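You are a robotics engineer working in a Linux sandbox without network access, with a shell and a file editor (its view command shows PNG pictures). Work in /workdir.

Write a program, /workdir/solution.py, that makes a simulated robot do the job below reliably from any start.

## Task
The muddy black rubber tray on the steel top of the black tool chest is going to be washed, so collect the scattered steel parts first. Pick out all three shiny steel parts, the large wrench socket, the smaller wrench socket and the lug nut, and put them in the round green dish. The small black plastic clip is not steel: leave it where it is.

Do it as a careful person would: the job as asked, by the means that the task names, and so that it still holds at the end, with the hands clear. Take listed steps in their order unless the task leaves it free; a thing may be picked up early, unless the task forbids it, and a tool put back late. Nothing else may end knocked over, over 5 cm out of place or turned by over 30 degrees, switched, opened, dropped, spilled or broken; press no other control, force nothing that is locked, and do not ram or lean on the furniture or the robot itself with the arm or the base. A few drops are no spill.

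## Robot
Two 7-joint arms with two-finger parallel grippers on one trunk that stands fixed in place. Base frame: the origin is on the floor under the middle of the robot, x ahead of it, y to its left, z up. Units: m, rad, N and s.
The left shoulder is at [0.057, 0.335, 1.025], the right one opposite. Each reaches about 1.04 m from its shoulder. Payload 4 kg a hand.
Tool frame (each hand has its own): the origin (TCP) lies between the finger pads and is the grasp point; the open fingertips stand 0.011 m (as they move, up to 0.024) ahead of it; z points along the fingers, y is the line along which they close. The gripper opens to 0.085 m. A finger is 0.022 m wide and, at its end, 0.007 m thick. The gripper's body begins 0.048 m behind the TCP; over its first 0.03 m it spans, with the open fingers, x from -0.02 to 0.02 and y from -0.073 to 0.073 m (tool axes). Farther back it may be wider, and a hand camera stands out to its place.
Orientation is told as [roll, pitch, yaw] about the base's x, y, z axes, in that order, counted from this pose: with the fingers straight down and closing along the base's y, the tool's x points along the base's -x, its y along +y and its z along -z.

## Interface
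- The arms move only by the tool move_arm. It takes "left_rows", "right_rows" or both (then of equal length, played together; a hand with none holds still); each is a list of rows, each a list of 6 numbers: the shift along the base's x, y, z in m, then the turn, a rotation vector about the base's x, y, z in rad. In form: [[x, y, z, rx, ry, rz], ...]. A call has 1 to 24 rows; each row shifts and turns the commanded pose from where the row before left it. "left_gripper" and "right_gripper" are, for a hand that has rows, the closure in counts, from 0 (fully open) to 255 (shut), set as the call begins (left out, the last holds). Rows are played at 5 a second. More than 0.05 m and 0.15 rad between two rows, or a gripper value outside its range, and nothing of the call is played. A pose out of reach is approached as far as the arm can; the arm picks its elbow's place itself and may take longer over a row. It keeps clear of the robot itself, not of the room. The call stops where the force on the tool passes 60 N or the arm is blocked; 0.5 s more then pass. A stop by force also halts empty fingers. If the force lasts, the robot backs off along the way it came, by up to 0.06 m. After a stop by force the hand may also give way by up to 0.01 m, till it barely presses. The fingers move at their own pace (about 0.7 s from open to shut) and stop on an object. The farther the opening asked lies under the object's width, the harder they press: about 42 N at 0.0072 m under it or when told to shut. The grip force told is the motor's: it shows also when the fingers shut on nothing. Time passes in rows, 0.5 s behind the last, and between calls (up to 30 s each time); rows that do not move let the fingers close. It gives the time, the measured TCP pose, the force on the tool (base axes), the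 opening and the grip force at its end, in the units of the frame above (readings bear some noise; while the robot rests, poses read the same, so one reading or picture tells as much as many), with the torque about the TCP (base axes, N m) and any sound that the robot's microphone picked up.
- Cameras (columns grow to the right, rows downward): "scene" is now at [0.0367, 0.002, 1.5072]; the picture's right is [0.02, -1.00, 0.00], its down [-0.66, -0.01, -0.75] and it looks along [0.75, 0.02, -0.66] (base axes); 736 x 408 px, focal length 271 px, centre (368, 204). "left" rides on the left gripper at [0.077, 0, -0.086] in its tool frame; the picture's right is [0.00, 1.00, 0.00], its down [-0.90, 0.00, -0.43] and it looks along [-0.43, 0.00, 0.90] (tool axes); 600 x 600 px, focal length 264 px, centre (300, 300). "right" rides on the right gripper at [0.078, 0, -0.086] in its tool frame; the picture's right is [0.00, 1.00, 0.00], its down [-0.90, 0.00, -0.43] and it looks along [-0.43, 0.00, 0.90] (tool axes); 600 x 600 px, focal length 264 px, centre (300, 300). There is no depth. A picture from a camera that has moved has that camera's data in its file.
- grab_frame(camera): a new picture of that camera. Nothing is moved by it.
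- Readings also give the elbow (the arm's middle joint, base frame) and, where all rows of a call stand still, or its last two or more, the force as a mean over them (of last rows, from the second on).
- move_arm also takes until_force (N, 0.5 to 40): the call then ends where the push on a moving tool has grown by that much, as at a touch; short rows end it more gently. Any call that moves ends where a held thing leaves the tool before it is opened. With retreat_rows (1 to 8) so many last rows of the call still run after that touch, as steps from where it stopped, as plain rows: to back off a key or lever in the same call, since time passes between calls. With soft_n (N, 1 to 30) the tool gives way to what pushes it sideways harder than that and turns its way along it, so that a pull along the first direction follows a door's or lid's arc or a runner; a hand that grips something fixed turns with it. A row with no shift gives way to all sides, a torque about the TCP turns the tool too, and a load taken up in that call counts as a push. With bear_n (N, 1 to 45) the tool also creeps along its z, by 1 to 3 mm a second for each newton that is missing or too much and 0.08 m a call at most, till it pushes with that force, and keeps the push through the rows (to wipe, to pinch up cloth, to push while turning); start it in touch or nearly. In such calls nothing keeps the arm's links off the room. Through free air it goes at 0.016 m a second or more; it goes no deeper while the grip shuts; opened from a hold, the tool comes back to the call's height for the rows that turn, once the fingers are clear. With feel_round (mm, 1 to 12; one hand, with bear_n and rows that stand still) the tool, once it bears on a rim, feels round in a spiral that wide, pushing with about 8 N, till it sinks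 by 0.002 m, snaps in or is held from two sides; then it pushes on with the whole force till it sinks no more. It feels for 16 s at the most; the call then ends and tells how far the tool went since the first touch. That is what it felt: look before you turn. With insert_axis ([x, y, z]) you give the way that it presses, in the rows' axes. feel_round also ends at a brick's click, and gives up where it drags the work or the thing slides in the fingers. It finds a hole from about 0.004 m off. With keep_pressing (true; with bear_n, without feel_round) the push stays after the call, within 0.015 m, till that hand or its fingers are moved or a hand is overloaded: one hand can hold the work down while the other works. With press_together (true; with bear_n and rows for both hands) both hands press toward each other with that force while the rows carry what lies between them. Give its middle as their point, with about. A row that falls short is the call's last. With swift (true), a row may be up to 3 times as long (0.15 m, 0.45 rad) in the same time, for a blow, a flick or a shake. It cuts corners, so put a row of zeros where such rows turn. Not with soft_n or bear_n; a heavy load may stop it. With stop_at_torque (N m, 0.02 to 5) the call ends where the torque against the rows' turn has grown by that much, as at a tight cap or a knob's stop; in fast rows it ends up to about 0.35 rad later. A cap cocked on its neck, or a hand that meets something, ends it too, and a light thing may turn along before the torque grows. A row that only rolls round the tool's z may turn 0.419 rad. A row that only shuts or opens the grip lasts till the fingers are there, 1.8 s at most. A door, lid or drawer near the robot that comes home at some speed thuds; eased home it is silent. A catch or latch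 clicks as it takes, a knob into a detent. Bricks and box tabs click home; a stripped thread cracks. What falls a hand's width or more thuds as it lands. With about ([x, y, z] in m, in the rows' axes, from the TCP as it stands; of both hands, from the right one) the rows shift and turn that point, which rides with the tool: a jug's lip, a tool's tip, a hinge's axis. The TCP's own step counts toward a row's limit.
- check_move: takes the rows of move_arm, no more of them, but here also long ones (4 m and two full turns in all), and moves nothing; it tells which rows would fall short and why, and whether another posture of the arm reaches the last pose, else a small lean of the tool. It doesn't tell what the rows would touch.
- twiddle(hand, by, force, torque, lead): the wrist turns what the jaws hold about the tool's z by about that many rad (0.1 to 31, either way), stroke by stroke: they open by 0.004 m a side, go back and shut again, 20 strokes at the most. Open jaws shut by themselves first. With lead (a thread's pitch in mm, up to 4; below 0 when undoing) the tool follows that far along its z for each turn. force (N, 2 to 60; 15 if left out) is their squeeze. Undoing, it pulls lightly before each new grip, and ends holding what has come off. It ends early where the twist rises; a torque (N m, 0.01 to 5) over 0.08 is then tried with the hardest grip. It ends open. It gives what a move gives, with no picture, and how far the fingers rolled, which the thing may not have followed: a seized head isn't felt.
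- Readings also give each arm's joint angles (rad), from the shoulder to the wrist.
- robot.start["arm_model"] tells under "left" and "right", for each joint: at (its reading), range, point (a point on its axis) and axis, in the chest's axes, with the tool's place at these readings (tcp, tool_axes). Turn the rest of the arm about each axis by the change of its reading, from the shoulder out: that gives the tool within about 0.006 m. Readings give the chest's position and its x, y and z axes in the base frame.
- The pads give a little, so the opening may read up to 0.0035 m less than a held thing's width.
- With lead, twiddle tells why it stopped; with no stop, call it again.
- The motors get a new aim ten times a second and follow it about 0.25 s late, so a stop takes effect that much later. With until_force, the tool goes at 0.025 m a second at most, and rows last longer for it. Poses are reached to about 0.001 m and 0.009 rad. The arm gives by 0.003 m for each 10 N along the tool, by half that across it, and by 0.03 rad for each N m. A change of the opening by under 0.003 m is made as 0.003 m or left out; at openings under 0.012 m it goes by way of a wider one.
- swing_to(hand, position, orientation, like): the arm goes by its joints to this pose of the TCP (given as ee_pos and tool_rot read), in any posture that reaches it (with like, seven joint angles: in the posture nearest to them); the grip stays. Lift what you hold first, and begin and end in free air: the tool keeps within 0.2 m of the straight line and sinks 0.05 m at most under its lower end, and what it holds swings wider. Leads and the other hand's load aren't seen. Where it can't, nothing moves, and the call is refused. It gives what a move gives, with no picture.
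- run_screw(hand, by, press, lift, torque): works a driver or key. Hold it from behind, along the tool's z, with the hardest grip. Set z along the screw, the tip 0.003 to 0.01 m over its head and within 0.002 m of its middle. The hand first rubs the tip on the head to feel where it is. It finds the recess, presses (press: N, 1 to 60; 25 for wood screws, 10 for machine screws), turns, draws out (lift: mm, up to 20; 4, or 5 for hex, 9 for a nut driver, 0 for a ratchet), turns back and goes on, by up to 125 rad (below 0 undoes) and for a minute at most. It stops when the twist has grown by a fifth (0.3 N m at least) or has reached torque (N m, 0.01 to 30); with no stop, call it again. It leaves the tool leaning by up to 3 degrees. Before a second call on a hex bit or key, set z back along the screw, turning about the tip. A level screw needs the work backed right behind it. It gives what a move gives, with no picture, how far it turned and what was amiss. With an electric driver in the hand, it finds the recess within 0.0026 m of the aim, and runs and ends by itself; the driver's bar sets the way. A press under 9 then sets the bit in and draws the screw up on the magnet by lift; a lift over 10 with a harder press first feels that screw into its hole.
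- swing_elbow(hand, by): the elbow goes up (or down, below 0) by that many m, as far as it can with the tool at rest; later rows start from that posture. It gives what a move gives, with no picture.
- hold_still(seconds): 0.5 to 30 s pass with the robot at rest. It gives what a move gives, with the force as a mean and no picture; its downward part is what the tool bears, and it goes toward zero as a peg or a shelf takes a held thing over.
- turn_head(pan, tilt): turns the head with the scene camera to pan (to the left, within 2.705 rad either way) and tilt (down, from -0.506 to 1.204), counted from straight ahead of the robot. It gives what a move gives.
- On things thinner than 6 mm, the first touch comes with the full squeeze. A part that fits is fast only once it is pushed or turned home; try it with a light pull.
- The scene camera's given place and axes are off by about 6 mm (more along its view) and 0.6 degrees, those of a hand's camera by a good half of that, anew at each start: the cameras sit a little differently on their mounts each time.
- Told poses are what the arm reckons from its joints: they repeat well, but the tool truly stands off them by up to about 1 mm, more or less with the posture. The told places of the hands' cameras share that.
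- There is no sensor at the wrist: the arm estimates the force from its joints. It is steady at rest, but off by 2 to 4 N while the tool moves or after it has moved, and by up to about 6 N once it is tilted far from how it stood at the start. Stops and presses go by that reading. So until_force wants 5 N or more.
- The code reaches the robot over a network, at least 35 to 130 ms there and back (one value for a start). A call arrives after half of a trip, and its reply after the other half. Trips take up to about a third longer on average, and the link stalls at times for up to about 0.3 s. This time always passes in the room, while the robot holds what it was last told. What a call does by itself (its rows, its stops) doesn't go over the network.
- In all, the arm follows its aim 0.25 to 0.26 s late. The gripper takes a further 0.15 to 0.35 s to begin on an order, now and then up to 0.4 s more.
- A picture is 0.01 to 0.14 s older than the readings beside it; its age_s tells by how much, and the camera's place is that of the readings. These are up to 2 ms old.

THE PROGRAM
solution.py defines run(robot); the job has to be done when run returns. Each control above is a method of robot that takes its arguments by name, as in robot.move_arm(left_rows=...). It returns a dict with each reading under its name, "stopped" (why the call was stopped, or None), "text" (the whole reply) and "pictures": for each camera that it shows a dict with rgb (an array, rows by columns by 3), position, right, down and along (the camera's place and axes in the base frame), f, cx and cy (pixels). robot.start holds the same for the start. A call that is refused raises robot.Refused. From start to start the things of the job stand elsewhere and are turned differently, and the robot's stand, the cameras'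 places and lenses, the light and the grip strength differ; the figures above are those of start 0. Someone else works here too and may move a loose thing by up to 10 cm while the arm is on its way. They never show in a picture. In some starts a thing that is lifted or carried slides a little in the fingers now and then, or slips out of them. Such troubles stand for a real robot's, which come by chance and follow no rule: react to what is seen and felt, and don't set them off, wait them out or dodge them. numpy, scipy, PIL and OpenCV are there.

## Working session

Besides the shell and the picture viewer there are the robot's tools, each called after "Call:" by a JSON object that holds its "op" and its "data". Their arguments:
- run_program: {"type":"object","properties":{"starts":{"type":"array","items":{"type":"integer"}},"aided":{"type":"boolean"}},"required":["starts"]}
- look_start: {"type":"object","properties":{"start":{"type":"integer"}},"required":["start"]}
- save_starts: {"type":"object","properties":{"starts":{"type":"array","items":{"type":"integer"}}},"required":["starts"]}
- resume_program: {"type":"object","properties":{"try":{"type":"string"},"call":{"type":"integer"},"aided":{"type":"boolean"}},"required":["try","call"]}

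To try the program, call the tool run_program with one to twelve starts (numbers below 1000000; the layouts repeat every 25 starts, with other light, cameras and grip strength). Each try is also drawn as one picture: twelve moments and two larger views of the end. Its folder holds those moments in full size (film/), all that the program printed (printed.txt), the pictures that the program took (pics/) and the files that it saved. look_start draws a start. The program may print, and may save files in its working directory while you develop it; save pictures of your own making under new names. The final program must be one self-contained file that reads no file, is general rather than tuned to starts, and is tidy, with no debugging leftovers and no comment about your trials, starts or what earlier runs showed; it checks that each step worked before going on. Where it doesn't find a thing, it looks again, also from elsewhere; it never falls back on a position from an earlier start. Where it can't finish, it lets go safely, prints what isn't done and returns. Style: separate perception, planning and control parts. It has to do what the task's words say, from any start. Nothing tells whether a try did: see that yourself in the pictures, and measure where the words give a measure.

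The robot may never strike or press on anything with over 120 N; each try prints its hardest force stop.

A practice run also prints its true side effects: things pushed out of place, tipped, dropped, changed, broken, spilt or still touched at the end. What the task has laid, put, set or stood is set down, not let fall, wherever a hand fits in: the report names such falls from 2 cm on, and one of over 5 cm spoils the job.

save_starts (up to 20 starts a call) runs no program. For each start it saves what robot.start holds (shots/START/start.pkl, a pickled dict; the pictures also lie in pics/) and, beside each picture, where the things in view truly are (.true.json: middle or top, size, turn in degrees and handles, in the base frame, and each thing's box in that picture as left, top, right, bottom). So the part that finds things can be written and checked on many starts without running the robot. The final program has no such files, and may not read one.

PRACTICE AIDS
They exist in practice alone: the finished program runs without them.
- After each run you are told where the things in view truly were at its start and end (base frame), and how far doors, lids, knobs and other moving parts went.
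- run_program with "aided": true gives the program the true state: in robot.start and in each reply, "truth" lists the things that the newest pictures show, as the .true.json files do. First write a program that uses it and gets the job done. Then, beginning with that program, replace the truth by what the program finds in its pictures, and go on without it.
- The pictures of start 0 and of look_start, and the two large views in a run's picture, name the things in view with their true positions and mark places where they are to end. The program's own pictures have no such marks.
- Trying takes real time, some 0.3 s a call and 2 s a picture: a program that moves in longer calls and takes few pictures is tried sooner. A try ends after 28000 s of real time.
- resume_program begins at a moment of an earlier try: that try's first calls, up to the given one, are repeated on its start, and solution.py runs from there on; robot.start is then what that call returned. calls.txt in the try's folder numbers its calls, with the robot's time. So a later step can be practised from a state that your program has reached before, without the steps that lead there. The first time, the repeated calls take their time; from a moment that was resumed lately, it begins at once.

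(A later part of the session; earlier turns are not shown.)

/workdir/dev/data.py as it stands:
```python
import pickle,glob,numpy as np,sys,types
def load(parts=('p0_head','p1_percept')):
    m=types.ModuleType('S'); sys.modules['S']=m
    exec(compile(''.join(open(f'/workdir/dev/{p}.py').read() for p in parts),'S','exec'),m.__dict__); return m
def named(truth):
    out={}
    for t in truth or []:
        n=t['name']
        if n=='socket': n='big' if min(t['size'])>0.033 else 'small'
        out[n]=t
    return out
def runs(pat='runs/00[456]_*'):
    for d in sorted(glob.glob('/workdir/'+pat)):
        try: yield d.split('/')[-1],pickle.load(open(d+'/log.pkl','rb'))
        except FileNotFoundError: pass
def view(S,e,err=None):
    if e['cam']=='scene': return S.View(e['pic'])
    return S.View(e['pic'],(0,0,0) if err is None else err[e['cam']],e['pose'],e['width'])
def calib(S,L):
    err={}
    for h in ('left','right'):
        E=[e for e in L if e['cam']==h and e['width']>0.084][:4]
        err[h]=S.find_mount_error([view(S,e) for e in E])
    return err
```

Call:
{"op": "run_program", "data": {"starts": [50,53,54,55,56,57,60,61], "aided": true}}

```text
start 50: the program ran to its end; ended at 166 s after 136 calls; force stops 0; side effects: none; picture: runs/007_start50/film.png
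truly, at the start (base frame, m): socket middle [0.685, 0.24, 1.043], turned -90.0 degrees; detergent dish middle [0.795, -0.273, 1.031], turned 137.0 degrees; socket middle [0.605, 0.01, 1.041], turned -90.0 degrees; lug nut middle [0.695, 0.12, 1.039], turned -90.0 degrees; chest lock knob middle [0.479, -0.035, 0.947], turned to 0.0 degrees (shut 0.0, open 90.0); chest key middle [0.57, -0.259, 1.02], turned -90.0 degrees; trim clip middle [0.585, 0.16, 1.032], turned -90.0 degrees; molded floor liner middle [0.645, 0.12, 1.03], turned -90.0 degrees
truly, at the end (base frame, m): socket middle [0.681, 0.248, 1.043], turned -89.0 degrees; detergent dish middle [0.795, -0.273, 1.031], turned 137.0 degrees; socket middle [0.585, 0.042, 1.037], turned -135.0 degrees; lug nut middle [0.678, -0.089, 1.026], turned -5.0 degrees; chest key middle [0.57, -0.259, 1.02], turned -90.0 degrees
truly, parts that move: chest lock knob turns from 0 (shut) to 90 (open) degrees: 0 at the start, 0 to 0 on the way, 0 at the end; wide top chest drawer slides from 0 (shut) to 464 (open) mm: 0 at the start, 0 to 0 on the way, 0 at the end; tablet power key slides from 0 (shut) to 3 (open) mm: -0 at the start, -0 to -0 on the way, -0 at the end; tablet screen turns from 0 (shut) to 115 (open) degrees: 110.1 at the start, 110.1 to 110.1 on the way, 110.1 at the end; first left chest drawer slides from 0 (shut) to 464 (open) mm: 0 at the start, 0 to 0 on the way, 0 at the end
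ts end (1 is at the shoulder); short by 0.186 m and 0.087 rad; no clear posture reaches the last pose from here)', 'right hand would fall short': 'row 1, 2 (row 1: joint 4 at its end (1 is at the shoulder); short by 0.186 m and 0.087 rad; no clear posture reaches the last pose from here)', 'truth': [{'name': 'socket', 'centre': [0.685, 0.24, 1.043], 'size': [0.037, 0.037, 0.04], 'yaw': -90.0, 'tilt': 0, 'foot_top_z': [1.023, 1.063]}, {'name': 'detergent dish', 'centre': [0.795, -0.273, 1.031], 'size': [0.136, 0.129, 0.031], 'yaw': 137.0, 'tilt': 0, 'foot_top_z': [1.016, 1.047]}, {'name': 'socket', 'centre': [0.605, 0.01, 1.041], 'size': [0.027, 0.027, 0.037], 'yaw': -90.0, 'tilt': 0, 'foot_top_z': [1.023, 1.06]}, {'name': 'lug nut', 'centre': [0.695, 0.12, 1.039], 'size': [0.022, 0.019, 0.032], 'yaw': -90.0, 'tilt': 0, 'foot_top_z': [1.023, 1.055]}, {'name': 'chest key', 'centre': [0.57, -0.259, 1.02], 'size': [0.008, 0.024, 0.043], 'yaw': -90.0, 'tilt': 90, 'foot_top_z': [1.016, 1.024]}], 'pictures': {}}
{'stopped': None, 'text': 'every row is in reach', 'every row is in reach': '', 'truth': [{'name': 'socket', 'centre': [0.685, 0.24, 1.043], 'size': [0.037, 0.037, 0.04], 'yaw': -90.0, 'tilt': 0, 'foot_top_z': [1.023, 1.063]}, {'name': 'detergent dish', 'centre': [0.795, -0.273, 1.031], 'size': [0.136, 0.129, 0.031], 'yaw': 137.0, 'tilt': 0, 'foot_top_z': [1.016, 1.047]}, {'name': 'socket', 'centre': [0.605, 0.01, 1.041], 'size': [0.027, 0.027, 0.037], 'yaw': -90.0, 'tilt': 0, 'foot_top_z': [1.023, 1.06]}, {'name': 'lug nut', 'centre': [0.695, 0.12, 1.039], 'size': [0.022, 0.019, 0.032], 'yaw': -90.0, 'tilt': 0, 'foot_top_z': [1.023, 1.055]}, {'name': 'chest key', 'centre': [0.57, -0.259, 1.02], 'size': [0.008, 0.024, 0.043], 'yaw': -90.0, 'tilt': 90, 'foot_top_z': [1.016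, 1.024]}], 'pictures': {}}
goto t 91.9 [0.5991, 0.0048, 1.0665] [-0.007, 0.62, -2.574] F [-0.5, 0.5, 2.6] w 0.0552 0.0 stopped in row 3 (right hand): the force on the tool changed by as muc []
goto t 117.9 [0.6667, -0.1061, 1.0615] [0.002, 0.614, -2.777] F [-0.4, -0.1, 1.6] w 0.0548 0.1 stopped in row 3 (right hand): the force on the tool changed by as muc []
goto t 144.0 [0.6659, -0.1064, 1.0583] [-0.002, 0.614, -2.782] F [-1.2, -0.3, 4.2] w 0.0552 0.0 stopped in row 3 (right hand): the force on the tool changed by as muc []
goto t 146.4 [0.6662, -0.1055, 1.1073] [0.0, 0.613, -2.789] F [0.1, 1.7, -0.3] w 0.0 26.3 stopped in row 2 (right hand): the held thing left the tool; the comma []

start 53: the program ran to its end; ended at 163 s after 134 calls; force stops 0; side effects: lug nut was let fall 4 cm into its place; picture: runs/007_start53/film.png
truly, at the start (base frame, m): socket middle [0.615, 0.303, 1.043], turned -90.0 degrees; detergent dish middle [0.563, -0.395, 1.031], turned 156.0 degrees; socket middle [0.535, 0.073, 1.041], turned -90.0 degrees; lug nut middle [0.625, 0.183, 1.039], turned -90.0 degrees; chest key middle [0.47, -0.259, 1.02], turned -90.0 degrees; chest lock knob middle [0.379, -0.035, 0.947], turned to 0.0 degrees (shut 0.0, open 90.0); molded floor liner middle [0.575, 0.183, 1.03], turned -90.0 degrees; trim clip middle [0.515, 0.223, 1.032], turned -90.0 degrees; foam cannon head middle [0.55, 0.829, 0.966], turned -90.0 degrees
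truly, at the end (base frame, m): socket middle [0.615, 0.303, 1.043], turned -90.0 degrees; detergent dish middle [0.563, -0.395, 1.031], turned 156.0 degrees; socket middle [0.535, 0.073, 1.041], turned -90.0 degrees; lug nut middle [0.511, -0.051, 1.026], turned -62.0 degrees; chest key middle [0.47, -0.259, 1.02], turned -90.0 degrees; trim clip middle [0.515, 0.223, 1.032], turned -90.0 degrees; foam cannon head middle [0.55, 0.829, 0.966], turned -90.0 degrees
truly, parts that move: chest lock knob turns from 0 (shut) to 90 (open) degrees: 0 at the start, 0 to 0 on the way, 0 at the end; wide top chest drawer slides from 0 (shut) to 464 (open) mm: 0 at the start, 0 to 0 on the way, 0 at the end; tablet power key slides from 0 (shut) to 3 (open) mm: -0 at the start, -0 to -0 on the way, -0 at the end; tablet screen turns from 0 (shut) to 115 (open) degrees: 110.1 at the start, 110.1 to 110.1 on the way, 110.1 at the end; first left chest drawer slides from 0 (shut) to 464 (open) mm: 0 at the start, 0 to 0 on the way, 0 at the end; first right chest drawer slides from 0 (shut) to 464 (open) mm: 0 at the start, 0 to 0 on the way, 0 at the end
], 'size': [0.008, 0.024, 0.043], 'yaw': -90.0, 'tilt': 90, 'foot_top_z': [1.016, 1.024]}, {'name': 'trim clip', 'centre': [0.515, 0.223, 1.032], 'size': [0.022, 0.022, 0.019], 'yaw': -90.0, 'tilt': 0, 'foot_top_z': [1.023, 1.042]}, {'name': 'foam cannon head', 'centre': [0.55, 0.829, 0.966], 'size': [0.185, 0.072, 0.088], 'yaw': -90.0, 'tilt': 0, 'foot_top_z': [0.922, 1.011]}], 'pictures': {}}
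{'stopped': None, 'text': 'every row is in reach', 'every row is in reach': '', 'truth': [{'name': 'socket', 'centre': [0.615, 0.303, 1.043], 'size': [0.037, 0.037, 0.04], 'yaw': -90.0, 'tilt': 0, 'foot_top_z': [1.023, 1.063]}, {'name': 'detergent dish', 'centre': [0.563, -0.395, 1.031], 'size': [0.136, 0.129, 0.031], 'yaw': 156.0, 'tilt': 0, 'foot_top_z': [1.016, 1.047]}, {'name': 'socket', 'centre': [0.535, 0.073, 1.041], 'size': [0.027, 0.027, 0.037], 'yaw': -90.0, 'tilt': 0, 'foot_top_z': [1.023, 1.06]}, {'name': 'lug nut', 'centre': [0.625, 0.183, 1.039], 'size': [0.022, 0.019, 0.032], 'yaw': -90.0, 'tilt': 0, 'foot_top_z': [1.023, 1.055]}, {'name': 'chest key', 'centre': [0.47, -0.259, 1.02], 'size': [0.008, 0.024, 0.043], 'yaw': -90.0, 'tilt': 90, 'foot_top_z': [1.016, 1.024]}, {'name': 'trim clip', 'centre': [0.515, 0.223, 1.032], 'size': [0.022, 0.022, 0.019], 'yaw': -90.0, 'tilt': 0, 'foot_top_z': [1.023, 1.042]}, {'name': 'foam cannon head', 'centre': [0.55, 0.829, 0.966], 'size': [0.185, 0.072, 0.088], 'yaw': -90.0, 'tilt': 0, 'foot_top_z': [0.922, 1.011]}], 'pictures': {}}
goto t 38.5 [0.6192, 0.1785, 1.1017] [0.004, 0.613, -2.396] F [0.7, -0.1, -1.1] w 0.0 18.4 stopped in row 2 (right hand): the held thing left the tool; the comma []
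goto t 114.8 [0.5272, -0.0648, 1.0464] [-0.002, 0.614, -2.621] F [-0.8, -0.4, 0.0] w 0.0192 24.3 stopped in row 1 (right hand): the held thing left the tool; the comma []
goto t 116.2 [0.527, -0.065, 1.0967] [-0.002, 0.616, -2.621] F [0.4, 0.1, -0.4] w 0.0 20.1 stopped in row 2 (right hand): the held thing left the tool; the comma []
goto t 116.8 [0.5111, -0.0733, 1.0986] [-0.002, 0.62, -2.62] F [0.6, 0.1, -0.3] w 0.0 19.9 stopped in row 1 (right hand): the held thing left the tool; the comma []
goto t 137.2 [0.5035, -0.0552, 1.0543] [0.003, 0.613, -2.579] F [-0.8, 0.7, -0.4] w 0.0553 0.0 stopped in row 3 (right hand): the force on the tool changed by as muc []
goto t 139.7 [0.5041, -0.056, 1.0967] [0.0, 0.605, -2.581] F [1.9, -0.2, -0.2] w 0.0 20.1 stopped in row 2 (right hand): the held thing left the tool; the comma []

start 54: the program ran to its end; ended at 152 s after 137 calls; force stops 0; side effects: lug nut was let fall 4 cm into its place; picture: runs/007_start54/film.png
truly, at the start (base frame, m): socket middle [0.612, 0.19, 1.043], turned -90.0 degrees; detergent dish middle [0.777, -0.375, 1.031], turned 140.0 degrees; socket middle [0.532, -0.04, 1.041], turned -90.0 degrees; lug nut middle [0.622, 0.07, 1.039], turned -90.0 degrees; trim clip middle [0.512, 0.11, 1.032], turned -90.0 degrees; molded floor liner middle [0.572, 0.07, 1.03], turned -90.0 degrees; chest key middle [0.52, -0.309, 1.02], turned -90.0 degrees; chest lock knob middle [0.429, -0.085, 0.947], turned to 0.0 degrees (shut 0.0, open 90.0)
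truly, at the end (base frame, m): socket middle [0.612, 0.19, 1.043], turned -90.0 degrees; detergent dish middle [0.777, -0.375, 1.031], turned 140.0 degrees; socket middle [0.532, -0.04, 1.041], turned -90.0 degrees; lug nut middle [0.674, -0.238, 1.026], turned -50.0 degrees; chest key middle [0.52, -0.309, 1.02], turned -90.0 degrees; foam cannon head middle [0.6, 0.779, 0.966], turned -90.0 degrees
truly, parts that move: chest lock knob turns from 0 (shut) to 90 (open) degrees: 0 at the start, 0 to 0 on the way, 0 at the end; wide top chest drawer slides from 0 (shut) to 464 (open) mm: 0 at the start, 0 to 0 on the way, 0 at the end; tablet power key slides from 0 (shut) to 3 (open) mm: -0 at the start, -0 to -0 on the way, -0 at the end; tablet screen turns from 0 (shut) to 115 (open) degrees: 110.1 at the start, 110.1 to 110.1 on the way, 110.1 at the end; first right chest drawer slides from 0 (shut) to 464 (open) mm: 0 at the start, 0 to 0 on the way, 0 at the end
ould fall short: row 1, 2 (row 1: joint 4 at its end (1 is at the shoulder); short by 0.186 m and 0.087 rad; no clear posture reaches the last pose from here)', 'right hand would fall short': 'row 1, 2 (row 1: joint 4 at its end (1 is at the shoulder); short by 0.186 m and 0.087 rad; no clear posture reaches the last pose from here)', 'truth': [{'name': 'socket', 'centre': [0.612, 0.19, 1.043], 'size': [0.037, 0.037, 0.04], 'yaw': -90.0, 'tilt': 0, 'foot_top_z': [1.023, 1.063]}, {'name': 'detergent dish', 'centre': [0.777, -0.375, 1.031], 'size': [0.136, 0.129, 0.031], 'yaw': 140.0, 'tilt': 0, 'foot_top_z': [1.016, 1.047]}, {'name': 'socket', 'centre': [0.532, -0.04, 1.041], 'size': [0.027, 0.027, 0.037], 'yaw': -90.0, 'tilt': 0, 'foot_top_z': [1.023, 1.06]}, {'name': 'lug nut', 'centre': [0.622, 0.07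, 1.039], 'size': [0.022, 0.019, 0.032], 'yaw': -90.0, 'tilt': 0, 'foot_top_z': [1.023, 1.055]}, {'name': 'chest key', 'centre': [0.52, -0.309, 1.02], 'size': [0.008, 0.024, 0.043], 'yaw': -90.0, 'tilt': 90, 'foot_top_z': [1.016, 1.024]}, {'name': 'foam cannon head', 'centre': [0.6, 0.779, 0.966], 'size': [0.185, 0.072, 0.088], 'yaw': -90.0, 'tilt': 0, 'foot_top_z': [0.922, 1.011]}], 'pictures': {}}
{'stopped': None, 'text': 'every row is in reach', 'every row is in reach': '', 'truth': [{'name': 'socket', 'centre': [0.612, 0.19, 1.043], 'size': [0.037, 0.037, 0.04], 'yaw': -90.0, 'tilt': 0, 'foot_top_z': [1.023, 1.063]}, {'name': 'detergent dish', 'centre': [0.777, -0.375, 1.031], 'size': [0.136, 0.129, 0.031], 'yaw': 140.0, 'tilt': 0, 'foot_top_z': [1.016, 1.047]}, {'name': 'socket', 'centre': [0.532, -0.04, 1.041], 'size': [0.027, 0.027, 0.037], 'yaw': -90.0, 'tilt': 0, 'foot_top_z': [1.023, 1.06]}, {'name': 'lug nut', 'centre': [0.622, 0.07, 1.039], 'size': [0.022, 0.019, 0.032], 'yaw': -90.0, 'tilt': 0, 'foot_top_z': [1.023, 1.055]}, {'name': 'chest key', 'centre': [0.52, -0.309, 1.02], 'size': [0.008, 0.024, 0.043], 'yaw': -90.0, 'tilt': 90, 'foot_top_z': [1.016, 1.024]}, {'name': 'foam cannon head', 'centre': [0.6, 0.779, 0.966], 'size': [0.185, 0.072, 0.088], 'yaw': -90.0, 'tilt': 0, 'foot_top_z': [0.922, 1.011]}], 'pictures': {}}
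goto t 64.7 [0.5341, -0.2479, 1.096] [0.0, 0.611, -2.96] F [0.8, 0.0, -3.7] w 0.0 16.3 stopped in row 2 (right hand): the held thing left the tool; the comma []
goto t 113.0 [0.6405, -0.2385, 1.0962] [0.005, 0.609, -2.977] F [1.5, 0.8, -2.5] w 0.0 16.6 stopped in row 2 (right hand): the held thing left the tool; the comma []

start 55: the program ran to its end; ended at 167 s after 134 calls; force stops 0; side effects: lug nut was let fall 4 cm into its place; picture: runs/007_start55/film.png
truly, at the start (base frame, m): socket middle [0.674, 0.24, 1.043], turned -90.0 degrees; detergent dish middle [0.753, -0.201, 1.031], turned 127.0 degrees; socket middle [0.594, 0.01, 1.041], turned -90.0 degrees; lug nut middle [0.684, 0.12, 1.039], turned -90.0 degrees; chest key middle [0.47, -0.259, 1.02], turned -90.0 degrees; chest lock knob middle [0.379, -0.035, 0.947], turned to 0.0 degrees (shut 0.0, open 90.0); trim clip middle [0.574, 0.16, 1.032], turned -90.0 degrees; molded floor liner middle [0.634, 0.12, 1.03], turned -90.0 degrees; foam cannon head middle [0.55, 0.829, 0.966], turned -90.0 degrees
truly, at the end (base frame, m): socket middle [0.674, 0.24, 1.043], turned -90.0 degrees; detergent dish middle [0.752, -0.198, 1.031], turned 127.0 degrees; socket middle [0.594, 0.01, 1.041], turned -90.0 degrees; lug nut middle [0.538, -0.162, 1.026], turned -75.0 degrees; chest key middle [0.47, -0.259, 1.02], turned -90.0 degrees; foam cannon head middle [0.55, 0.829, 0.966], turned -90.0 degrees
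truly, parts that move: chest lock knob turns from 0 (shut) to 90 (open) degrees: 0 at the start, 0 to 0 on the way, 0 at the end; wide top chest drawer slides from 0 (shut) to 464 (open) mm: 0 at the start, 0 to 0 on the way, 0 at the end; tablet power key slides from 0 (shut) to 3 (open) mm: -0 at the start, -0 to -0 on the way, -0 at the end; tablet screen turns from 0 (shut) to 115 (open) degrees: 110.1 at the start, 110.1 to 110.1 on the way, 110.1 at the end; first left chest drawer slides from 0 (shut) to 464 (open) mm: 0 at the start, 0 to 0 on the way, 0 at the end
right hand would fall short': 'row 1, 2 (row 1: joint 4 at its end (1 is at the shoulder); short by 0.186 m and 0.087 rad; no clear posture reaches the last pose from here)', 'truth': [{'name': 'socket', 'centre': [0.674, 0.24, 1.043], 'size': [0.037, 0.037, 0.04], 'yaw': -90.0, 'tilt': 0, 'foot_top_z': [1.023, 1.063]}, {'name': 'detergent dish', 'centre': [0.753, -0.201, 1.031], 'size': [0.136, 0.129, 0.031], 'yaw': 127.0, 'tilt': 0, 'foot_top_z': [1.016, 1.047]}, {'name': 'socket', 'centre': [0.594, 0.01, 1.041], 'size': [0.027, 0.027, 0.037], 'yaw': -90.0, 'tilt': 0, 'foot_top_z': [1.023, 1.06]}, {'name': 'lug nut', 'centre': [0.684, 0.12, 1.039], 'size': [0.022, 0.019, 0.032], 'yaw': -90.0, 'tilt': 0, 'foot_top_z': [1.023, 1.055]}, {'name': 'chest key', 'centre': [0.47, -0.259, 1.02], 'size': [0.008, 0.024, 0.043], 'yaw': -90.0, 'tilt': 90, 'foot_top_z': [1.016, 1.024]}, {'name': 'foam cannon head', 'centre': [0.55, 0.829, 0.966], 'size': [0.185, 0.072, 0.088], 'yaw': -90.0, 'tilt': 0, 'foot_top_z': [0.922, 1.011]}], 'pictures': {}}
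{'stopped': None, 'text': 'every row is in reach', 'every row is in reach': '', 'truth': [{'name': 'socket', 'centre': [0.674, 0.24, 1.043], 'size': [0.037, 0.037, 0.04], 'yaw': -90.0, 'tilt': 0, 'foot_top_z': [1.023, 1.063]}, {'name': 'detergent dish', 'centre': [0.753, -0.201, 1.031], 'size': [0.136, 0.129, 0.031], 'yaw': 127.0, 'tilt': 0, 'foot_top_z': [1.016, 1.047]}, {'name': 'socket', 'centre': [0.594, 0.01, 1.041], 'size': [0.027, 0.027, 0.037], 'yaw': -90.0, 'tilt': 0, 'foot_top_z': [1.023, 1.06]}, {'name': 'lug nut', 'centre': [0.684, 0.12, 1.039], 'size': [0.022, 0.019, 0.032], 'yaw': -90.0, 'tilt': 0, 'foot_top_z': [1.023, 1.055]}, {'name': 'chest key', 'centre': [0.47, -0.259, 1.02], 'size': [0.008, 0.024, 0.043], 'yaw': -90.0, 'tilt': 90, 'foot_top_z': [1.016, 1.024]}, {'name': 'foam cannon head', 'centre': [0.55, 0.829, 0.966], 'size': [0.185, 0.072, 0.088], 'yaw': -90.0, 'tilt': 0, 'foot_top_z': [0.922, 1.011]}], 'pictures': {}}
goto t 38.4 [0.6782, 0.1157, 1.1027] [-0.005, 0.613, -2.519] F [1.0, -0.1, 1.1] w 0.0 33.0 stopped in row 2 (right hand): the held thing left the tool; the comma []
goto t 39.2 [0.661, 0.094, 1.1013] [-0.005, 0.612, -2.529] F [0.0, 0.8, 1.6] w 0.0 32.5 stopped in row 1 (right hand): the held thing left the tool; the comma []
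goto t 98.7 [0.7532, -0.1853, 1.1003] [0.0, 0.607, -2.937] F [0.4, 0.5, 1.1] w 0.0 32.9 stopped in row 2 (right hand): the held thing left the tool; the comma []

start 56: the program ran to its end; ended at 165 s after 134 calls; force stops 0; side effects: lug nut was let fall 4 cm into its place; picture: runs/007_start56/film.png
truly, at the start (base frame, m): socket middle [0.665, 0.157, 1.043], turned -90.0 degrees; detergent dish middle [0.734, -0.332, 1.031], turned -43.0 degrees; socket middle [0.585, -0.073, 1.041], turned -90.0 degrees; lug nut middle [0.675, 0.037, 1.039], turned -90.0 degrees; chest key middle [0.52, -0.309, 1.02], turned -90.0 degrees; chest lock knob middle [0.429, -0.085, 0.947], turned to 0.0 degrees (shut 0.0, open 90.0); trim clip middle [0.565, 0.077, 1.032], turned -90.0 degrees; molded floor liner middle [0.625, 0.037, 1.03], turned -90.0 degrees
truly, at the end (base frame, m): socket middle [0.665, 0.157, 1.043], turned -90.0 degrees; detergent dish middle [0.732, -0.324, 1.031], turned -41.0 degrees; socket middle [0.585, -0.073, 1.041], turned -90.0 degrees; lug nut middle [0.716, -0.301, 1.03], turned -86.0 degrees; chest key middle [0.52, -0.309, 1.02], turned -90.0 degrees; foam cannon head middle [0.6, 0.779, 0.966], turned -90.0 degrees
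truly, parts that move: chest lock knob turns from 0 (shut) to 90 (open) degrees: 0 at the start, 0 to 0 on the way, 0 at the end; wide top chest drawer slides from 0 (shut) to 464 (open) mm: 0 at the start, 0 to 0 on the way, 0 at the end; tablet power key slides from 0 (shut) to 3 (open) mm: -0 at the start, -0 to -0 on the way, -0 at the end; tablet screen turns from 0 (shut) to 115 (open) degrees: 110.1 at the start, 110.1 to 110.1 on the way, 110.1 at the end; first left chest drawer slides from 0 (shut) to 464 (open) mm: 0 at the start, 0 to 0 on the way, 0 at the end; first right chest drawer slides from 0 (shut) to 464 (open) mm: 0 at the start, 0 to 0 on the way, 0 at the end
'tilt': 90, 'foot_top_z': [1.016, 1.024]}, {'name': 'foam cannon head', 'centre': [0.6, 0.779, 0.966], 'size': [0.185, 0.072, 0.088], 'yaw': -90.0, 'tilt': 0, 'foot_top_z': [0.922, 1.011]}], 'pictures': {}}
{'stopped': None, 'text': 'every row is in reach', 'every row is in reach': '', 'truth': [{'name': 'socket', 'centre': [0.665, 0.157, 1.043], 'size': [0.037, 0.037, 0.04], 'yaw': -90.0, 'tilt': 0, 'foot_top_z': [1.023, 1.063]}, {'name': 'detergent dish', 'centre': [0.734, -0.332, 1.031], 'size': [0.136, 0.129, 0.031], 'yaw': -43.0, 'tilt': 0, 'foot_top_z': [1.016, 1.047]}, {'name': 'socket', 'centre': [0.585, -0.073, 1.041], 'size': [0.027, 0.027, 0.037], 'yaw': -90.0, 'tilt': 0, 'foot_top_z': [1.023, 1.06]}, {'name': 'lug nut', 'centre': [0.675, 0.037, 1.039], 'size': [0.022, 0.019, 0.032], 'yaw': -90.0, 'tilt': 0, 'foot_top_z': [1.023, 1.055]}, {'name': 'chest key', 'centre': [0.52, -0.309, 1.02], 'size': [0.008, 0.024, 0.043], 'yaw': -90.0, 'tilt': 90, 'foot_top_z': [1.016, 1.024]}, {'name': 'foam cannon head', 'centre': [0.6, 0.779, 0.966], 'size': [0.185, 0.072, 0.088], 'yaw': -90.0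, 'tilt': 0, 'foot_top_z': [0.922, 1.011]}], 'pictures': {}}
goto t 64.0 [0.7092, -0.3117, 1.0613] [-0.008, 0.614, -3.107] F [1.8, -0.3, 4.4] w 0.0551 0.4 stopped in row 3 (right hand): the force on the tool changed by as muc []
goto t 66.9 [0.7092, -0.3106, 1.1093] [0.001, 0.611, -3.1] F [2.0, -0.7, 2.7] w 0.0 33.7 stopped in row 2 (right hand): the held thing left the tool; the comma []
goto t 90.4 [0.7096, -0.3086, 1.0615] [-0.006, 0.616, -3.1] F [-1.8, -0.9, 2.7] w 0.0551 0.4 stopped in row 3 (right hand): the force on the tool changed by as muc []
goto t 93.0 [0.7086, -0.3085, 1.1099] [-0.007, 0.615, -3.1] F [2.0, 0.2, 3.4] w 0.0 31.4 stopped in row 2 (right hand): the held thing left the tool; the comma []
goto t 115.7 [0.7092, -0.3056, 1.0616] [-0.005, 0.615, -3.096] F [-2.1, -0.1, 3.3] w 0.0548 0.5 stopped in row 3 (right hand): the force on the tool changed by as muc []
goto t 118.6 [0.7091, -0.3059, 1.1098] [0.002, 0.612, -3.095] F [-1.8, -1.9, 1.3] w 0.0 33.6 stopped in row 2 (right hand): the held thing left the tool; the comma []
goto t 141.1 [0.7095, -0.3045, 1.0615] [-0.002, 0.618, -3.087] F [0.9, -1.5, 2.5] w 0.0551 0.2 stopped in row 3 (right hand): the force on the tool changed by as muc []
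goto t 143.6 [0.7081, -0.305, 1.111] [-0.004, 0.618, -3.098] F [-0.3, 0.9, 0.1] w 0.0 33.7 stopped in row 2 (right hand): the held thing left the tool; the comma []

start 57: the program ran to its end; ended at 154 s after 138 calls; force stops 0; side effects: lug nut was let fall 4 cm into its place; picture: runs/007_start57/film.png
truly, at the start (base frame, m): socket middle [0.665, 0.222, 1.043], turned -90.0 degrees; detergent dish middle [0.715, -0.369, 1.031], turned 179.0 degrees; socket middle [0.585, -0.008, 1.041], turned -90.0 degrees; lug nut middle [0.675, 0.102, 1.039], turned -90.0 degrees; chest lock knob middle [0.429, -0.085, 0.947], turned to 0.0 degrees (shut 0.0, open 90.0); chest key middle [0.52, -0.309, 1.02], turned -90.0 degrees; trim clip middle [0.565, 0.142, 1.032], turned -90.0 degrees; molded floor liner middle [0.625, 0.102, 1.03], turned -90.0 degrees
truly, at the end (base frame, m): socket middle [0.665, 0.222, 1.043], turned -90.0 degrees; detergent dish middle [0.715, -0.369, 1.031], turned 179.0 degrees; socket middle [0.585, -0.008, 1.041], turned -90.0 degrees; lug nut middle [0.702, -0.357, 1.03], turned 19.0 degrees; chest key middle [0.52, -0.309, 1.02], turned -90.0 degrees; foam cannon head middle [0.6, 0.779, 0.966], turned -90.0 degrees
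truly, parts that move: chest lock knob turns from 0 (shut) to 90 (open) degrees: 0 at the start, 0 to 0 on the way, 0 at the end; wide top chest drawer slides from 0 (shut) to 464 (open) mm: 0 at the start, 0 to 0 on the way, 0 at the end; tablet power key slides from 0 (shut) to 3 (open) mm: -0 at the start, -0 to -0 on the way, -0 at the end; tablet screen turns from 0 (shut) to 115 (open) degrees: 110.1 at the start, 110.1 to 110.1 on the way, 110.1 at the end; first left chest drawer slides from 0 (shut) to 464 (open) mm: 0 at the start, 0 to 0 on the way, 0 at the end; first right chest drawer slides from 0 (shut) to 464 (open) mm: 0 at the start, 0 to 0 on the way, 0 at the end
0.779, 0.966], 'size': [0.185, 0.072, 0.088], 'yaw': -90.0, 'tilt': 0, 'foot_top_z': [0.922, 1.011]}], 'pictures': {}}
{'stopped': None, 'text': 'right hand would fall short: row 1, 2 (row 1: joint 4 at its end (1 is at the shoulder); short by 0.186 m and 0.087 rad; no clear posture reaches the last pose from here)', 'right hand would fall short': 'row 1, 2 (row 1: joint 4 at its end (1 is at the shoulder); short by 0.186 m and 0.087 rad; no clear posture reaches the last pose from here)', 'truth': [{'name': 'socket', 'centre': [0.665, 0.222, 1.043], 'size': [0.037, 0.037, 0.04], 'yaw': -90.0, 'tilt': 0, 'foot_top_z': [1.023, 1.063]}, {'name': 'detergent dish', 'centre': [0.715, -0.369, 1.031], 'size': [0.136, 0.129, 0.031], 'yaw': 179.0, 'tilt': 0, 'foot_top_z': [1.016, 1.047]}, {'name': 'socket', 'centre': [0.585, -0.008, 1.041], 'size': [0.027, 0.027, 0.037], 'yaw': -90.0, 'tilt': 0, 'foot_top_z': [1.023, 1.06]}, {'name': 'lug nut', 'centre': [0.675, 0.102, 1.039], 'size': [0.022, 0.019, 0.032], 'yaw': -90.0, 'tilt': 0, 'foot_top_z': [1.023, 1.055]}, {'name': 'chest key', 'centre': [0.52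, -0.309, 1.02], 'size': [0.008, 0.024, 0.043], 'yaw': -90.0, 'tilt': 90, 'foot_top_z': [1.016, 1.024]}, {'name': 'foam cannon head', 'centre': [0.6, 0.779, 0.966], 'size': [0.185, 0.072, 0.088], 'yaw': -90.0, 'tilt': 0, 'foot_top_z': [0.922, 1.011]}], 'pictures': {}}
{'stopped': None, 'text': 'every row is in reach', 'every row is in reach': '', 'truth': [{'name': 'socket', 'centre': [0.665, 0.222, 1.043], 'size': [0.037, 0.037, 0.04], 'yaw': -90.0, 'tilt': 0, 'foot_top_z': [1.023, 1.063]}, {'name': 'detergent dish', 'centre': [0.715, -0.369, 1.031], 'size': [0.136, 0.129, 0.031], 'yaw': 179.0, 'tilt': 0, 'foot_top_z': [1.016, 1.047]}, {'name': 'socket', 'centre': [0.585, -0.008, 1.041], 'size': [0.027, 0.027, 0.037], 'yaw': -90.0, 'tilt': 0, 'foot_top_z': [1.023, 1.06]}, {'name': 'lug nut', 'centre': [0.675, 0.102, 1.039], 'size': [0.022, 0.019, 0.032], 'yaw': -90.0, 'tilt': 0, 'foot_top_z': [1.023, 1.055]}, {'name': 'chest key', 'centre': [0.52, -0.309, 1.02], 'size': [0.008, 0.024, 0.043], 'yaw': -90.0, 'tilt': 90, 'foot_top_z': [1.016, 1.024]}, {'name': 'foam cannon head', 'centre': [0.6, 0.779, 0.966], 'size': [0.185, 0.072, 0.088], 'yaw': -90.0, 'tilt': 0, 'foot_top_z': [0.922, 1.011]}], 'pictures': {}}
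goto t 63.0 [0.6454, 0.0576, 1.103] [0.005, 0.618, -2.552] F [-0.4, 0.6, 1.3] w 0.0 17.5 stopped in row 2 (right hand): the held thing left the tool; the comma []

start 60: the program ran to its end; ended at 157 s after 135 calls; force stops 0; side effects: lug nut was let fall 3 cm into its place; picture: runs/007_start60/film.png
truly, at the start (base frame, m): socket middle [0.615, 0.19, 1.043], turned -90.0 degrees; detergent dish middle [0.645, -0.381, 1.031], turned 58.0 degrees; socket middle [0.535, -0.04, 1.041], turned -90.0 degrees; lug nut middle [0.625, 0.07, 1.039], turned -90.0 degrees; trim clip middle [0.515, 0.11, 1.032], turned -90.0 degrees; chest key middle [0.47, -0.259, 1.02], turned -90.0 degrees; molded floor liner middle [0.575, 0.07, 1.03], turned -90.0 degrees; chest lock knob middle [0.379, -0.035, 0.947], turned to 0.0 degrees (shut 0.0, open 90.0)
truly, at the end (base frame, m): socket middle [0.615, 0.19, 1.043], turned -90.0 degrees; detergent dish middle [0.645, -0.381, 1.031], turned 58.0 degrees; socket middle [0.535, -0.04, 1.041], turned -90.0 degrees; lug nut middle [0.659, -0.399, 1.03], turned 117.0 degrees; chest key middle [0.47, -0.259, 1.02], turned -90.0 degrees; foam cannon head middle [0.55, 0.829, 0.966], turned -90.0 degrees
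truly, parts that move: chest lock knob turns from 0 (shut) to 90 (open) degrees: 0 at the start, 0 to 0 on the way, 0 at the end; wide top chest drawer slides from 0 (shut) to 464 (open) mm: 0 at the start, 0 to 0 on the way, 0 at the end; tablet power key slides from 0 (shut) to 3 (open) mm: -0 at the start, -0 to -0 on the way, -0 at the end; tablet screen turns from 0 (shut) to 115 (open) degrees: 110.1 at the start, 110.1 to 110.1 on the way, 110.1 at the end; first left chest drawer slides from 0 (shut) to 464 (open) mm: 0 at the start, 0 to 0 on the way, 0 at the end; first right chest drawer slides from 0 (shut) to 464 (open) mm: 0 at the start, 0 to 0 on the way, 0 at the end
, 'centre': [0.535, -0.04, 1.041], 'size': [0.027, 0.027, 0.037], 'yaw': -90.0, 'tilt': 0, 'foot_top_z': [1.023, 1.06]}, {'name': 'lug nut', 'centre': [0.625, 0.07, 1.039], 'size': [0.022, 0.019, 0.032], 'yaw': -90.0, 'tilt': 0, 'foot_top_z': [1.023, 1.055]}, {'name': 'chest key', 'centre': [0.47, -0.259, 1.02], 'size': [0.008, 0.024, 0.043], 'yaw': -90.0, 'tilt': 90, 'foot_top_z': [1.016, 1.024]}], 'pictures': {}}
{'stopped': None, 'text': 'right hand would fall short: row 1, 2 (row 1: joint 4 at its end (1 is at the shoulder); short by 0.186 m and 0.087 rad; no clear posture reaches the last pose from here)', 'right hand would fall short': 'row 1, 2 (row 1: joint 4 at its end (1 is at the shoulder); short by 0.186 m and 0.087 rad; no clear posture reaches the last pose from here)', 'truth': [{'name': 'socket', 'centre': [0.615, 0.19, 1.043], 'size': [0.037, 0.037, 0.04], 'yaw': -90.0, 'tilt': 0, 'foot_top_z': [1.023, 1.063]}, {'name': 'detergent dish', 'centre': [0.645, -0.381, 1.031], 'size': [0.136, 0.129, 0.031], 'yaw': 58.0, 'tilt': 0, 'foot_top_z': [1.016, 1.047]}, {'name': 'socket',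 'centre': [0.535, -0.04, 1.041], 'size': [0.027, 0.027, 0.037], 'yaw': -90.0, 'tilt': 0, 'foot_top_z': [1.023, 1.06]}, {'name': 'lug nut', 'centre': [0.625, 0.07, 1.039], 'size': [0.022, 0.019, 0.032], 'yaw': -90.0, 'tilt': 0, 'foot_top_z': [1.023, 1.055]}, {'name': 'chest key', 'centre': [0.47, -0.259, 1.02], 'size': [0.008, 0.024, 0.043], 'yaw': -90.0, 'tilt': 90, 'foot_top_z': [1.016, 1.024]}], 'pictures': {}}
{'stopped': None, 'text': 'every row is in reach', 'every row is in reach': '', 'truth': [{'name': 'socket', 'centre': [0.615, 0.19, 1.043], 'size': [0.037, 0.037, 0.04], 'yaw': -90.0, 'tilt': 0, 'foot_top_z': [1.023, 1.063]}, {'name': 'detergent dish', 'centre': [0.645, -0.381, 1.031], 'size': [0.136, 0.129, 0.031], 'yaw': 58.0, 'tilt': 0, 'foot_top_z': [1.016, 1.047]}, {'name': 'socket', 'centre': [0.535, -0.04, 1.041], 'size': [0.027, 0.027, 0.037], 'yaw': -90.0, 'tilt': 0, 'foot_top_z': [1.023, 1.06]}, {'name': 'lug nut', 'centre': [0.625, 0.07, 1.039], 'size': [0.022, 0.019, 0.032], 'yaw': -90.0, 'tilt': 0, 'foot_top_z': [1.023, 1.055]}, {'name': 'chest key', 'centre': [0.47, -0.259, 1.02], 'size': [0.008, 0.024, 0.043], 'yaw': -90.0, 'tilt': 90, 'foot_top_z': [1.016, 1.024]}], 'pictures': {}}
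goto t 87.9 [0.6114, 0.0517, 1.1028] [-0.003, 0.608, -2.532] F [-0.9, 2.6, 2.1] w 0.0 24.0 stopped in row 2 (right hand): the held thing left the tool; the comma []

start 61: the program ran to its end; ended at 167 s after 139 calls; force stops 0; side effects: tablet dish was pushed out of place; lug nut was let fall 2 cm into its place; picture: runs/007_start61/film.png
truly, at the start (base frame, m): socket middle [0.665, 0.235, 1.043], turned -90.0 degrees; detergent dish middle [0.791, -0.175, 1.031], turned -172.0 degrees; socket middle [0.585, 0.005, 1.041], turned -90.0 degrees; lug nut middle [0.675, 0.115, 1.039], turned -90.0 degrees; chest lock knob middle [0.429, -0.085, 0.947], turned to 0.0 degrees (shut 0.0, open 90.0); chest key middle [0.52, -0.309, 1.02], turned -90.0 degrees; trim clip middle [0.565, 0.155, 1.032], turned -90.0 degrees; molded floor liner middle [0.625, 0.115, 1.03], turned -90.0 degrees
truly, at the end (base frame, m): socket middle [0.664, 0.239, 1.043], turned -90.0 degrees; detergent dish middle [0.569, -0.216, 1.031], turned -156.0 degrees; socket middle [0.583, 0.009, 1.041], turned -92.0 degrees; lug nut middle [0.558, -0.02, 1.033], turned -82.0 degrees; chest key middle [0.52, -0.309, 1.02], turned -90.0 degrees; foam cannon head middle [0.6, 0.779, 0.966], turned -90.0 degrees
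truly, parts that move: chest lock knob turns from 0 (shut) to 90 (open) degrees: 0 at the start, 0 to 0 on the way, 0 at the end; wide top chest drawer slides from 0 (shut) to 464 (open) mm: 0 at the start, 0 to 0 on the way, 0 at the end; tablet power key slides from 0 (shut) to 3 (open) mm: -0 at the start, -0 to -0 on the way, -0 at the end; tablet screen turns from 0 (shut) to 115 (open) degrees: 110.1 at the start, 110.1 to 110.1 on the way, 110.1 at the end; first left chest drawer slides from 0 (shut) to 464 (open) mm: 0 at the start, 0 to 0 on the way, 0 at the end
9, 0.966], 'size': [0.185, 0.072, 0.088], 'yaw': -90.0, 'tilt': 0, 'foot_top_z': [0.922, 1.011]}], 'pictures': {}}
{'stopped': None, 'text': 'right hand would fall short: row 1, 2 (row 1: joint 4 at its end (1 is at the shoulder); short by 0.186 m and 0.087 rad; no clear posture reaches the last pose from here)', 'right hand would fall short': 'row 1, 2 (row 1: joint 4 at its end (1 is at the shoulder); short by 0.186 m and 0.087 rad; no clear posture reaches the last pose from here)', 'truth': [{'name': 'socket', 'centre': [0.665, 0.235, 1.043], 'size': [0.037, 0.037, 0.04], 'yaw': -90.0, 'tilt': 0, 'foot_top_z': [1.023, 1.063]}, {'name': 'detergent dish', 'centre': [0.791, -0.175, 1.031], 'size': [0.136, 0.129, 0.031], 'yaw': -172.0, 'tilt': 0, 'foot_top_z': [1.016, 1.047]}, {'name': 'socket', 'centre': [0.585, 0.005, 1.041], 'size': [0.027, 0.027, 0.037], 'yaw': -90.0, 'tilt': 0, 'foot_top_z': [1.023, 1.06]}, {'name': 'lug nut', 'centre': [0.675, 0.115, 1.039], 'size': [0.022, 0.019, 0.032], 'yaw': -90.0, 'tilt': 0, 'foot_top_z': [1.023, 1.055]}, {'name': 'chest key', 'centre': [0.52, -0.309, 1.02], 'size': [0.008, 0.024, 0.043], 'yaw': -90.0, 'tilt': 90, 'foot_top_z': [1.016, 1.024]}, {'name': 'foam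 cannon head', 'centre': [0.6, 0.779, 0.966], 'size': [0.185, 0.072, 0.088], 'yaw': -90.0, 'tilt': 0, 'foot_top_z': [0.922, 1.011]}], 'pictures': {}}
{'stopped': None, 'text': 'every row is in reach', 'every row is in reach': '', 'truth': [{'name': 'socket', 'centre': [0.665, 0.235, 1.043], 'size': [0.037, 0.037, 0.04], 'yaw': -90.0, 'tilt': 0, 'foot_top_z': [1.023, 1.063]}, {'name': 'detergent dish', 'centre': [0.791, -0.175, 1.031], 'size': [0.136, 0.129, 0.031], 'yaw': -172.0, 'tilt': 0, 'foot_top_z': [1.016, 1.047]}, {'name': 'socket', 'centre': [0.585, 0.005, 1.041], 'size': [0.027, 0.027, 0.037], 'yaw': -90.0, 'tilt': 0, 'foot_top_z': [1.023, 1.06]}, {'name': 'lug nut', 'centre': [0.675, 0.115, 1.039], 'size': [0.022, 0.019, 0.032], 'yaw': -90.0, 'tilt': 0, 'foot_top_z': [1.023, 1.055]}, {'name': 'chest key', 'centre': [0.52, -0.309, 1.02], 'size': [0.008, 0.024, 0.043], 'yaw': -90.0, 'tilt': 90, 'foot_top_z': [1.016, 1.024]}, {'name': 'foam cannon head', 'centre': [0.6, 0.779, 0.966], 'size': [0.185, 0.072, 0.088], 'yaw': -90.0, 'tilt': 0, 'foot_top_z': [0.922, 1.011]}], 'pictures': {}}
goto t 63.5 [0.6556, -0.0603, 1.0655] [0.014, 0.616, -2.709] F [0.7, -2.6, 2.4] w 0.0551 0.6 stopped in row 3 (right hand): the force on the tool changed by as muc []
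```

View /workdir/runs/007_start61/film.png

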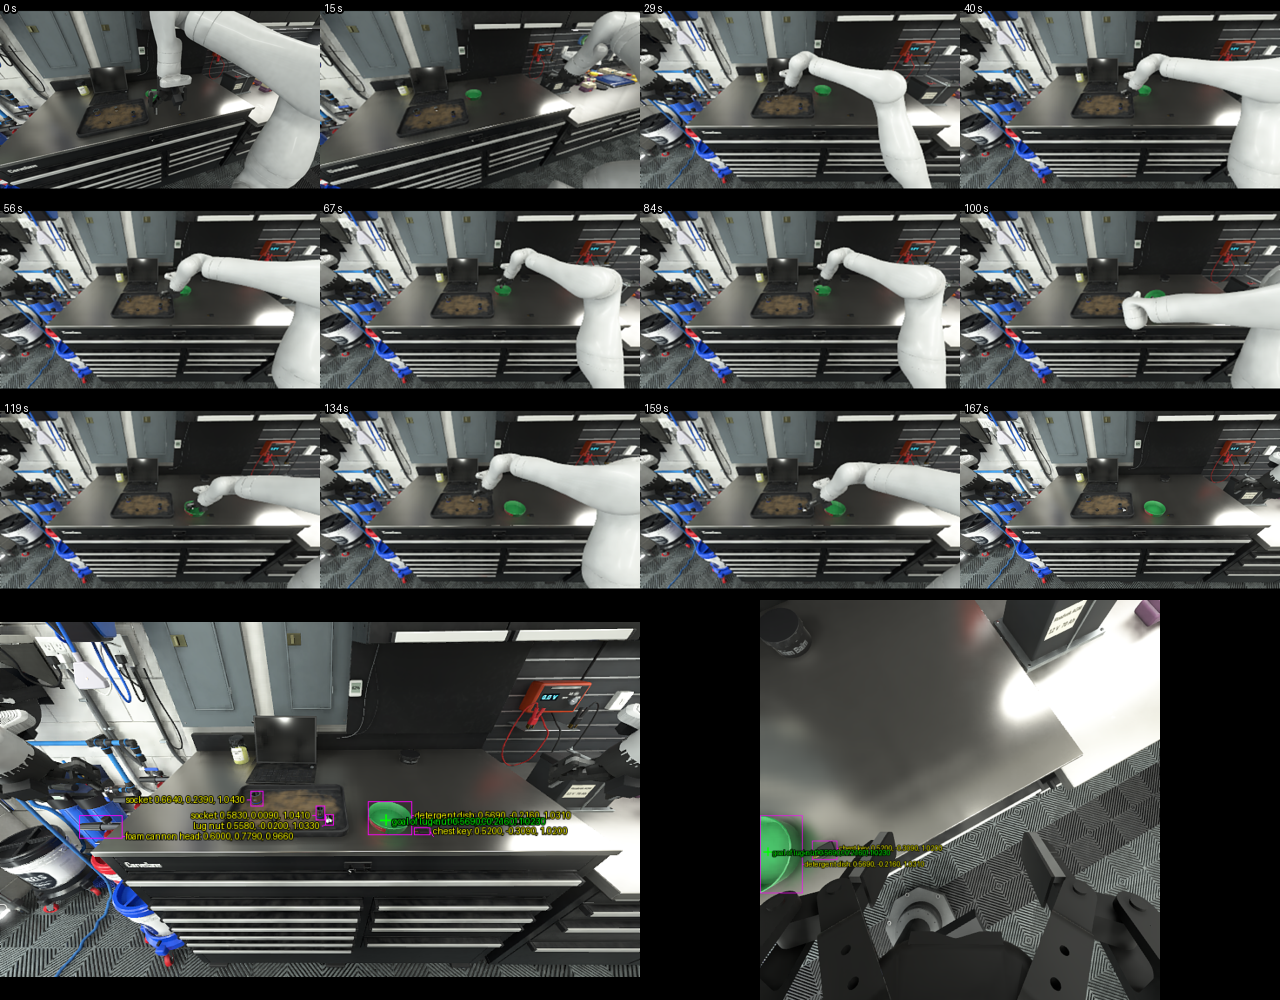

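```bash
cd /workdir; python - <<'E'
import sys; sys.path.insert(0,'dev')
from data import *
name,L=list(runs('runs/007_start61'))[0]
for e in L[3:-1]:
    T=named(e['truth']); print(e['tag'],np.round(e['pose'][0],3),e['width'],[ (k[:4],T[k]['centre'],T[k]['tilt']) for k in ('lug nut','detergent dish') if k in T])
E
grep -v truth runs/007_start61/printed.txt | cut -c1-250; grep -o "'text': '[^']*'" runs/007_start61/printed.txt
```

```text
survey [ 0.529 -0.037  1.17 ] 0.0853 [('lug ', [0.675, 0.115, 1.039], 0), ('dete', [0.791, -0.175, 1.031], 0)]
survey [0.482 0.102 1.17 ] 0.0853 [('lug ', [0.675, 0.115, 1.039], 0), ('dete', [0.791, -0.175, 1.031], 0)]
survey [0.593 0.09  1.169] 0.0853 [('lug ', [0.675, 0.115, 1.039], 0), ('dete', [0.791, -0.175, 1.031], 0)]
hover lug nut [0.659 0.103 1.105] 0.0551 [('lug ', [0.686, 0.182, 1.039], 0), ('dete', [0.791, -0.175, 1.031], 0)]
hover lug nut [0.67  0.169 1.105] 0.0551 [('lug ', [0.686, 0.182, 1.039], 0), ('dete', [0.791, -0.175, 1.031], 0)]
find lug nut [ 0.588 -0.111  1.15 ] 0.0847 [('lug ', [0.662, -0.057, 1.039], 0), ('dete', [0.791, -0.175, 1.031], 0)]
find lug nut [ 0.551 -0.04   1.15 ] 0.0847 [('lug ', [0.662, -0.057, 1.039], 0), ('dete', [0.791, -0.175, 1.031], 0)]
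near lug nut [ 0.62  -0.109  1.111] 0.0853 [('lug ', [0.662, -0.057, 1.039], 0), ('dete', [0.791, -0.175, 1.031], 0)]
near lug nut [ 0.613 -0.046  1.109] 0.0847 [('lug ', [0.662, -0.057, 1.039], 0), ('dete', [0.791, -0.175, 1.031], 0)]
hover lug nut [ 0.643 -0.066  1.105] 0.0548 [('lug ', [0.662, -0.057, 1.039], 0), ('dete', [0.791, -0.175, 1.031], 0)]
find lug nut [ 0.712 -0.222  1.15 ] 0.0853 [('lug ', [0.782, -0.134, 1.036], 0), ('dete', [0.791, -0.175, 1.031], 0)]
find lug nut [ 0.693 -0.145  1.15 ] 0.0853 [('lug ', [0.782, -0.134, 1.036], 0), ('dete', [0.791, -0.175, 1.031], 0)]
near lug nut [ 0.732 -0.178  1.11 ] 0.0853 [('lug ', [0.782, -0.134, 1.036], 0), ('dete', [0.791, -0.175, 1.031], 0)]
near lug nut [ 0.736 -0.116  1.111] 0.0853 [('lug ', [0.782, -0.134, 1.036], 0), ('dete', [0.791, -0.175, 1.031], 0)]
hover lug nut [ 0.763 -0.139  1.105] 0.0551 [('lug ', [0.782, -0.134, 1.036], 0), ('dete', [0.791, -0.175, 1.031], 0)]
find lug nut [ 0.469 -0.22   1.15 ] 0.0847 [('lug ', [0.577, -0.204, 1.03], 90), ('dete', [0.569, -0.216, 1.031], 0)]
find lug nut [ 0.44  -0.146  1.15 ] 0.0847 [('lug ', [0.577, -0.204, 1.03], 90), ('dete', [0.569, -0.216, 1.031], 0)]
near lug nut [ 0.526 -0.248  1.11 ] 0.0847 [('lug ', [0.577, -0.204, 1.03], 90), ('dete', [0.569, -0.216, 1.031], 0)]
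near lug nut [ 0.531 -0.185  1.111] 0.0847 [('lug ', [0.577, -0.204, 1.03], 90), ('dete', [0.569, -0.216, 1.031], 0)]
hover lug nut [ 0.558 -0.209  1.105] 0.0548 [('lug ', [0.577, -0.204, 1.03], 90), ('dete', [0.569, -0.216, 1.031], 0)]
find lug nut [ 0.605 -0.011  1.15 ] 0.0853 [('lug ', [0.654, 0.066, 1.033], 90), ('dete', [0.569, -0.216, 1.031], 0)]
find lug nut [0.56  0.056 1.15 ] 0.0853 [('lug ', [0.654, 0.066, 1.033], 90), ('dete', [0.569, -0.216, 1.031], 0)]
near lug nut [0.621 0.008 1.11 ] 0.0853 [('lug ', [0.654, 0.066, 1.033], 90), ('dete', [0.569, -0.216, 1.031], 0)]
near lug nut [0.604 0.068 1.111] 0.0853 [('lug ', [0.654, 0.066, 1.033], 90), ('dete', [0.569, -0.216, 1.031], 0)]
hover lug nut [0.637 0.055 1.105] 0.0551 [('lug ', [0.654, 0.066, 1.033], 90), ('dete', [0.569, -0.216, 1.031], 0)]
find lug nut [ 0.507 -0.112  1.15 ] 0.0853 [('lug ', [0.558, -0.02, 1.033], 90), ('dete', [0.569, -0.216, 1.031], 0)]
find lug nut [ 0.467 -0.044  1.15 ] 0.0853 [('lug ', [0.558, -0.02, 1.033], 90), ('dete', [0.569, -0.216, 1.031], 0)]
near lug nut [ 0.523 -0.077  1.111] 0.0853 [('lug ', [0.558, -0.02, 1.033], 90), ('dete', [0.569, -0.216, 1.031], 0)]
near lug nut [ 0.509 -0.018  1.11 ] 0.0853 [('lug ', [0.558, -0.02, 1.033], 90), ('dete', [0.569, -0.216, 1.031], 0)]
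goto t 63.5 [0.6556, -0.0603, 1.0655] [0.014, 0.616, -2.709] F [0.7, -2.6, 2.4] w 0.0551 0.6 stopped in row 3 (right hand): the force on the tool changed by as muc []
'text': 'every row is in reach'
'text': 'right hand would fall short: row 1, 2 (row 1: joint 4 at its end (1 is at the shoulder); short by 0.186 m and 0.087 rad; no clear posture reaches the last pose from here)'
'text': 'every row is in reach'
```

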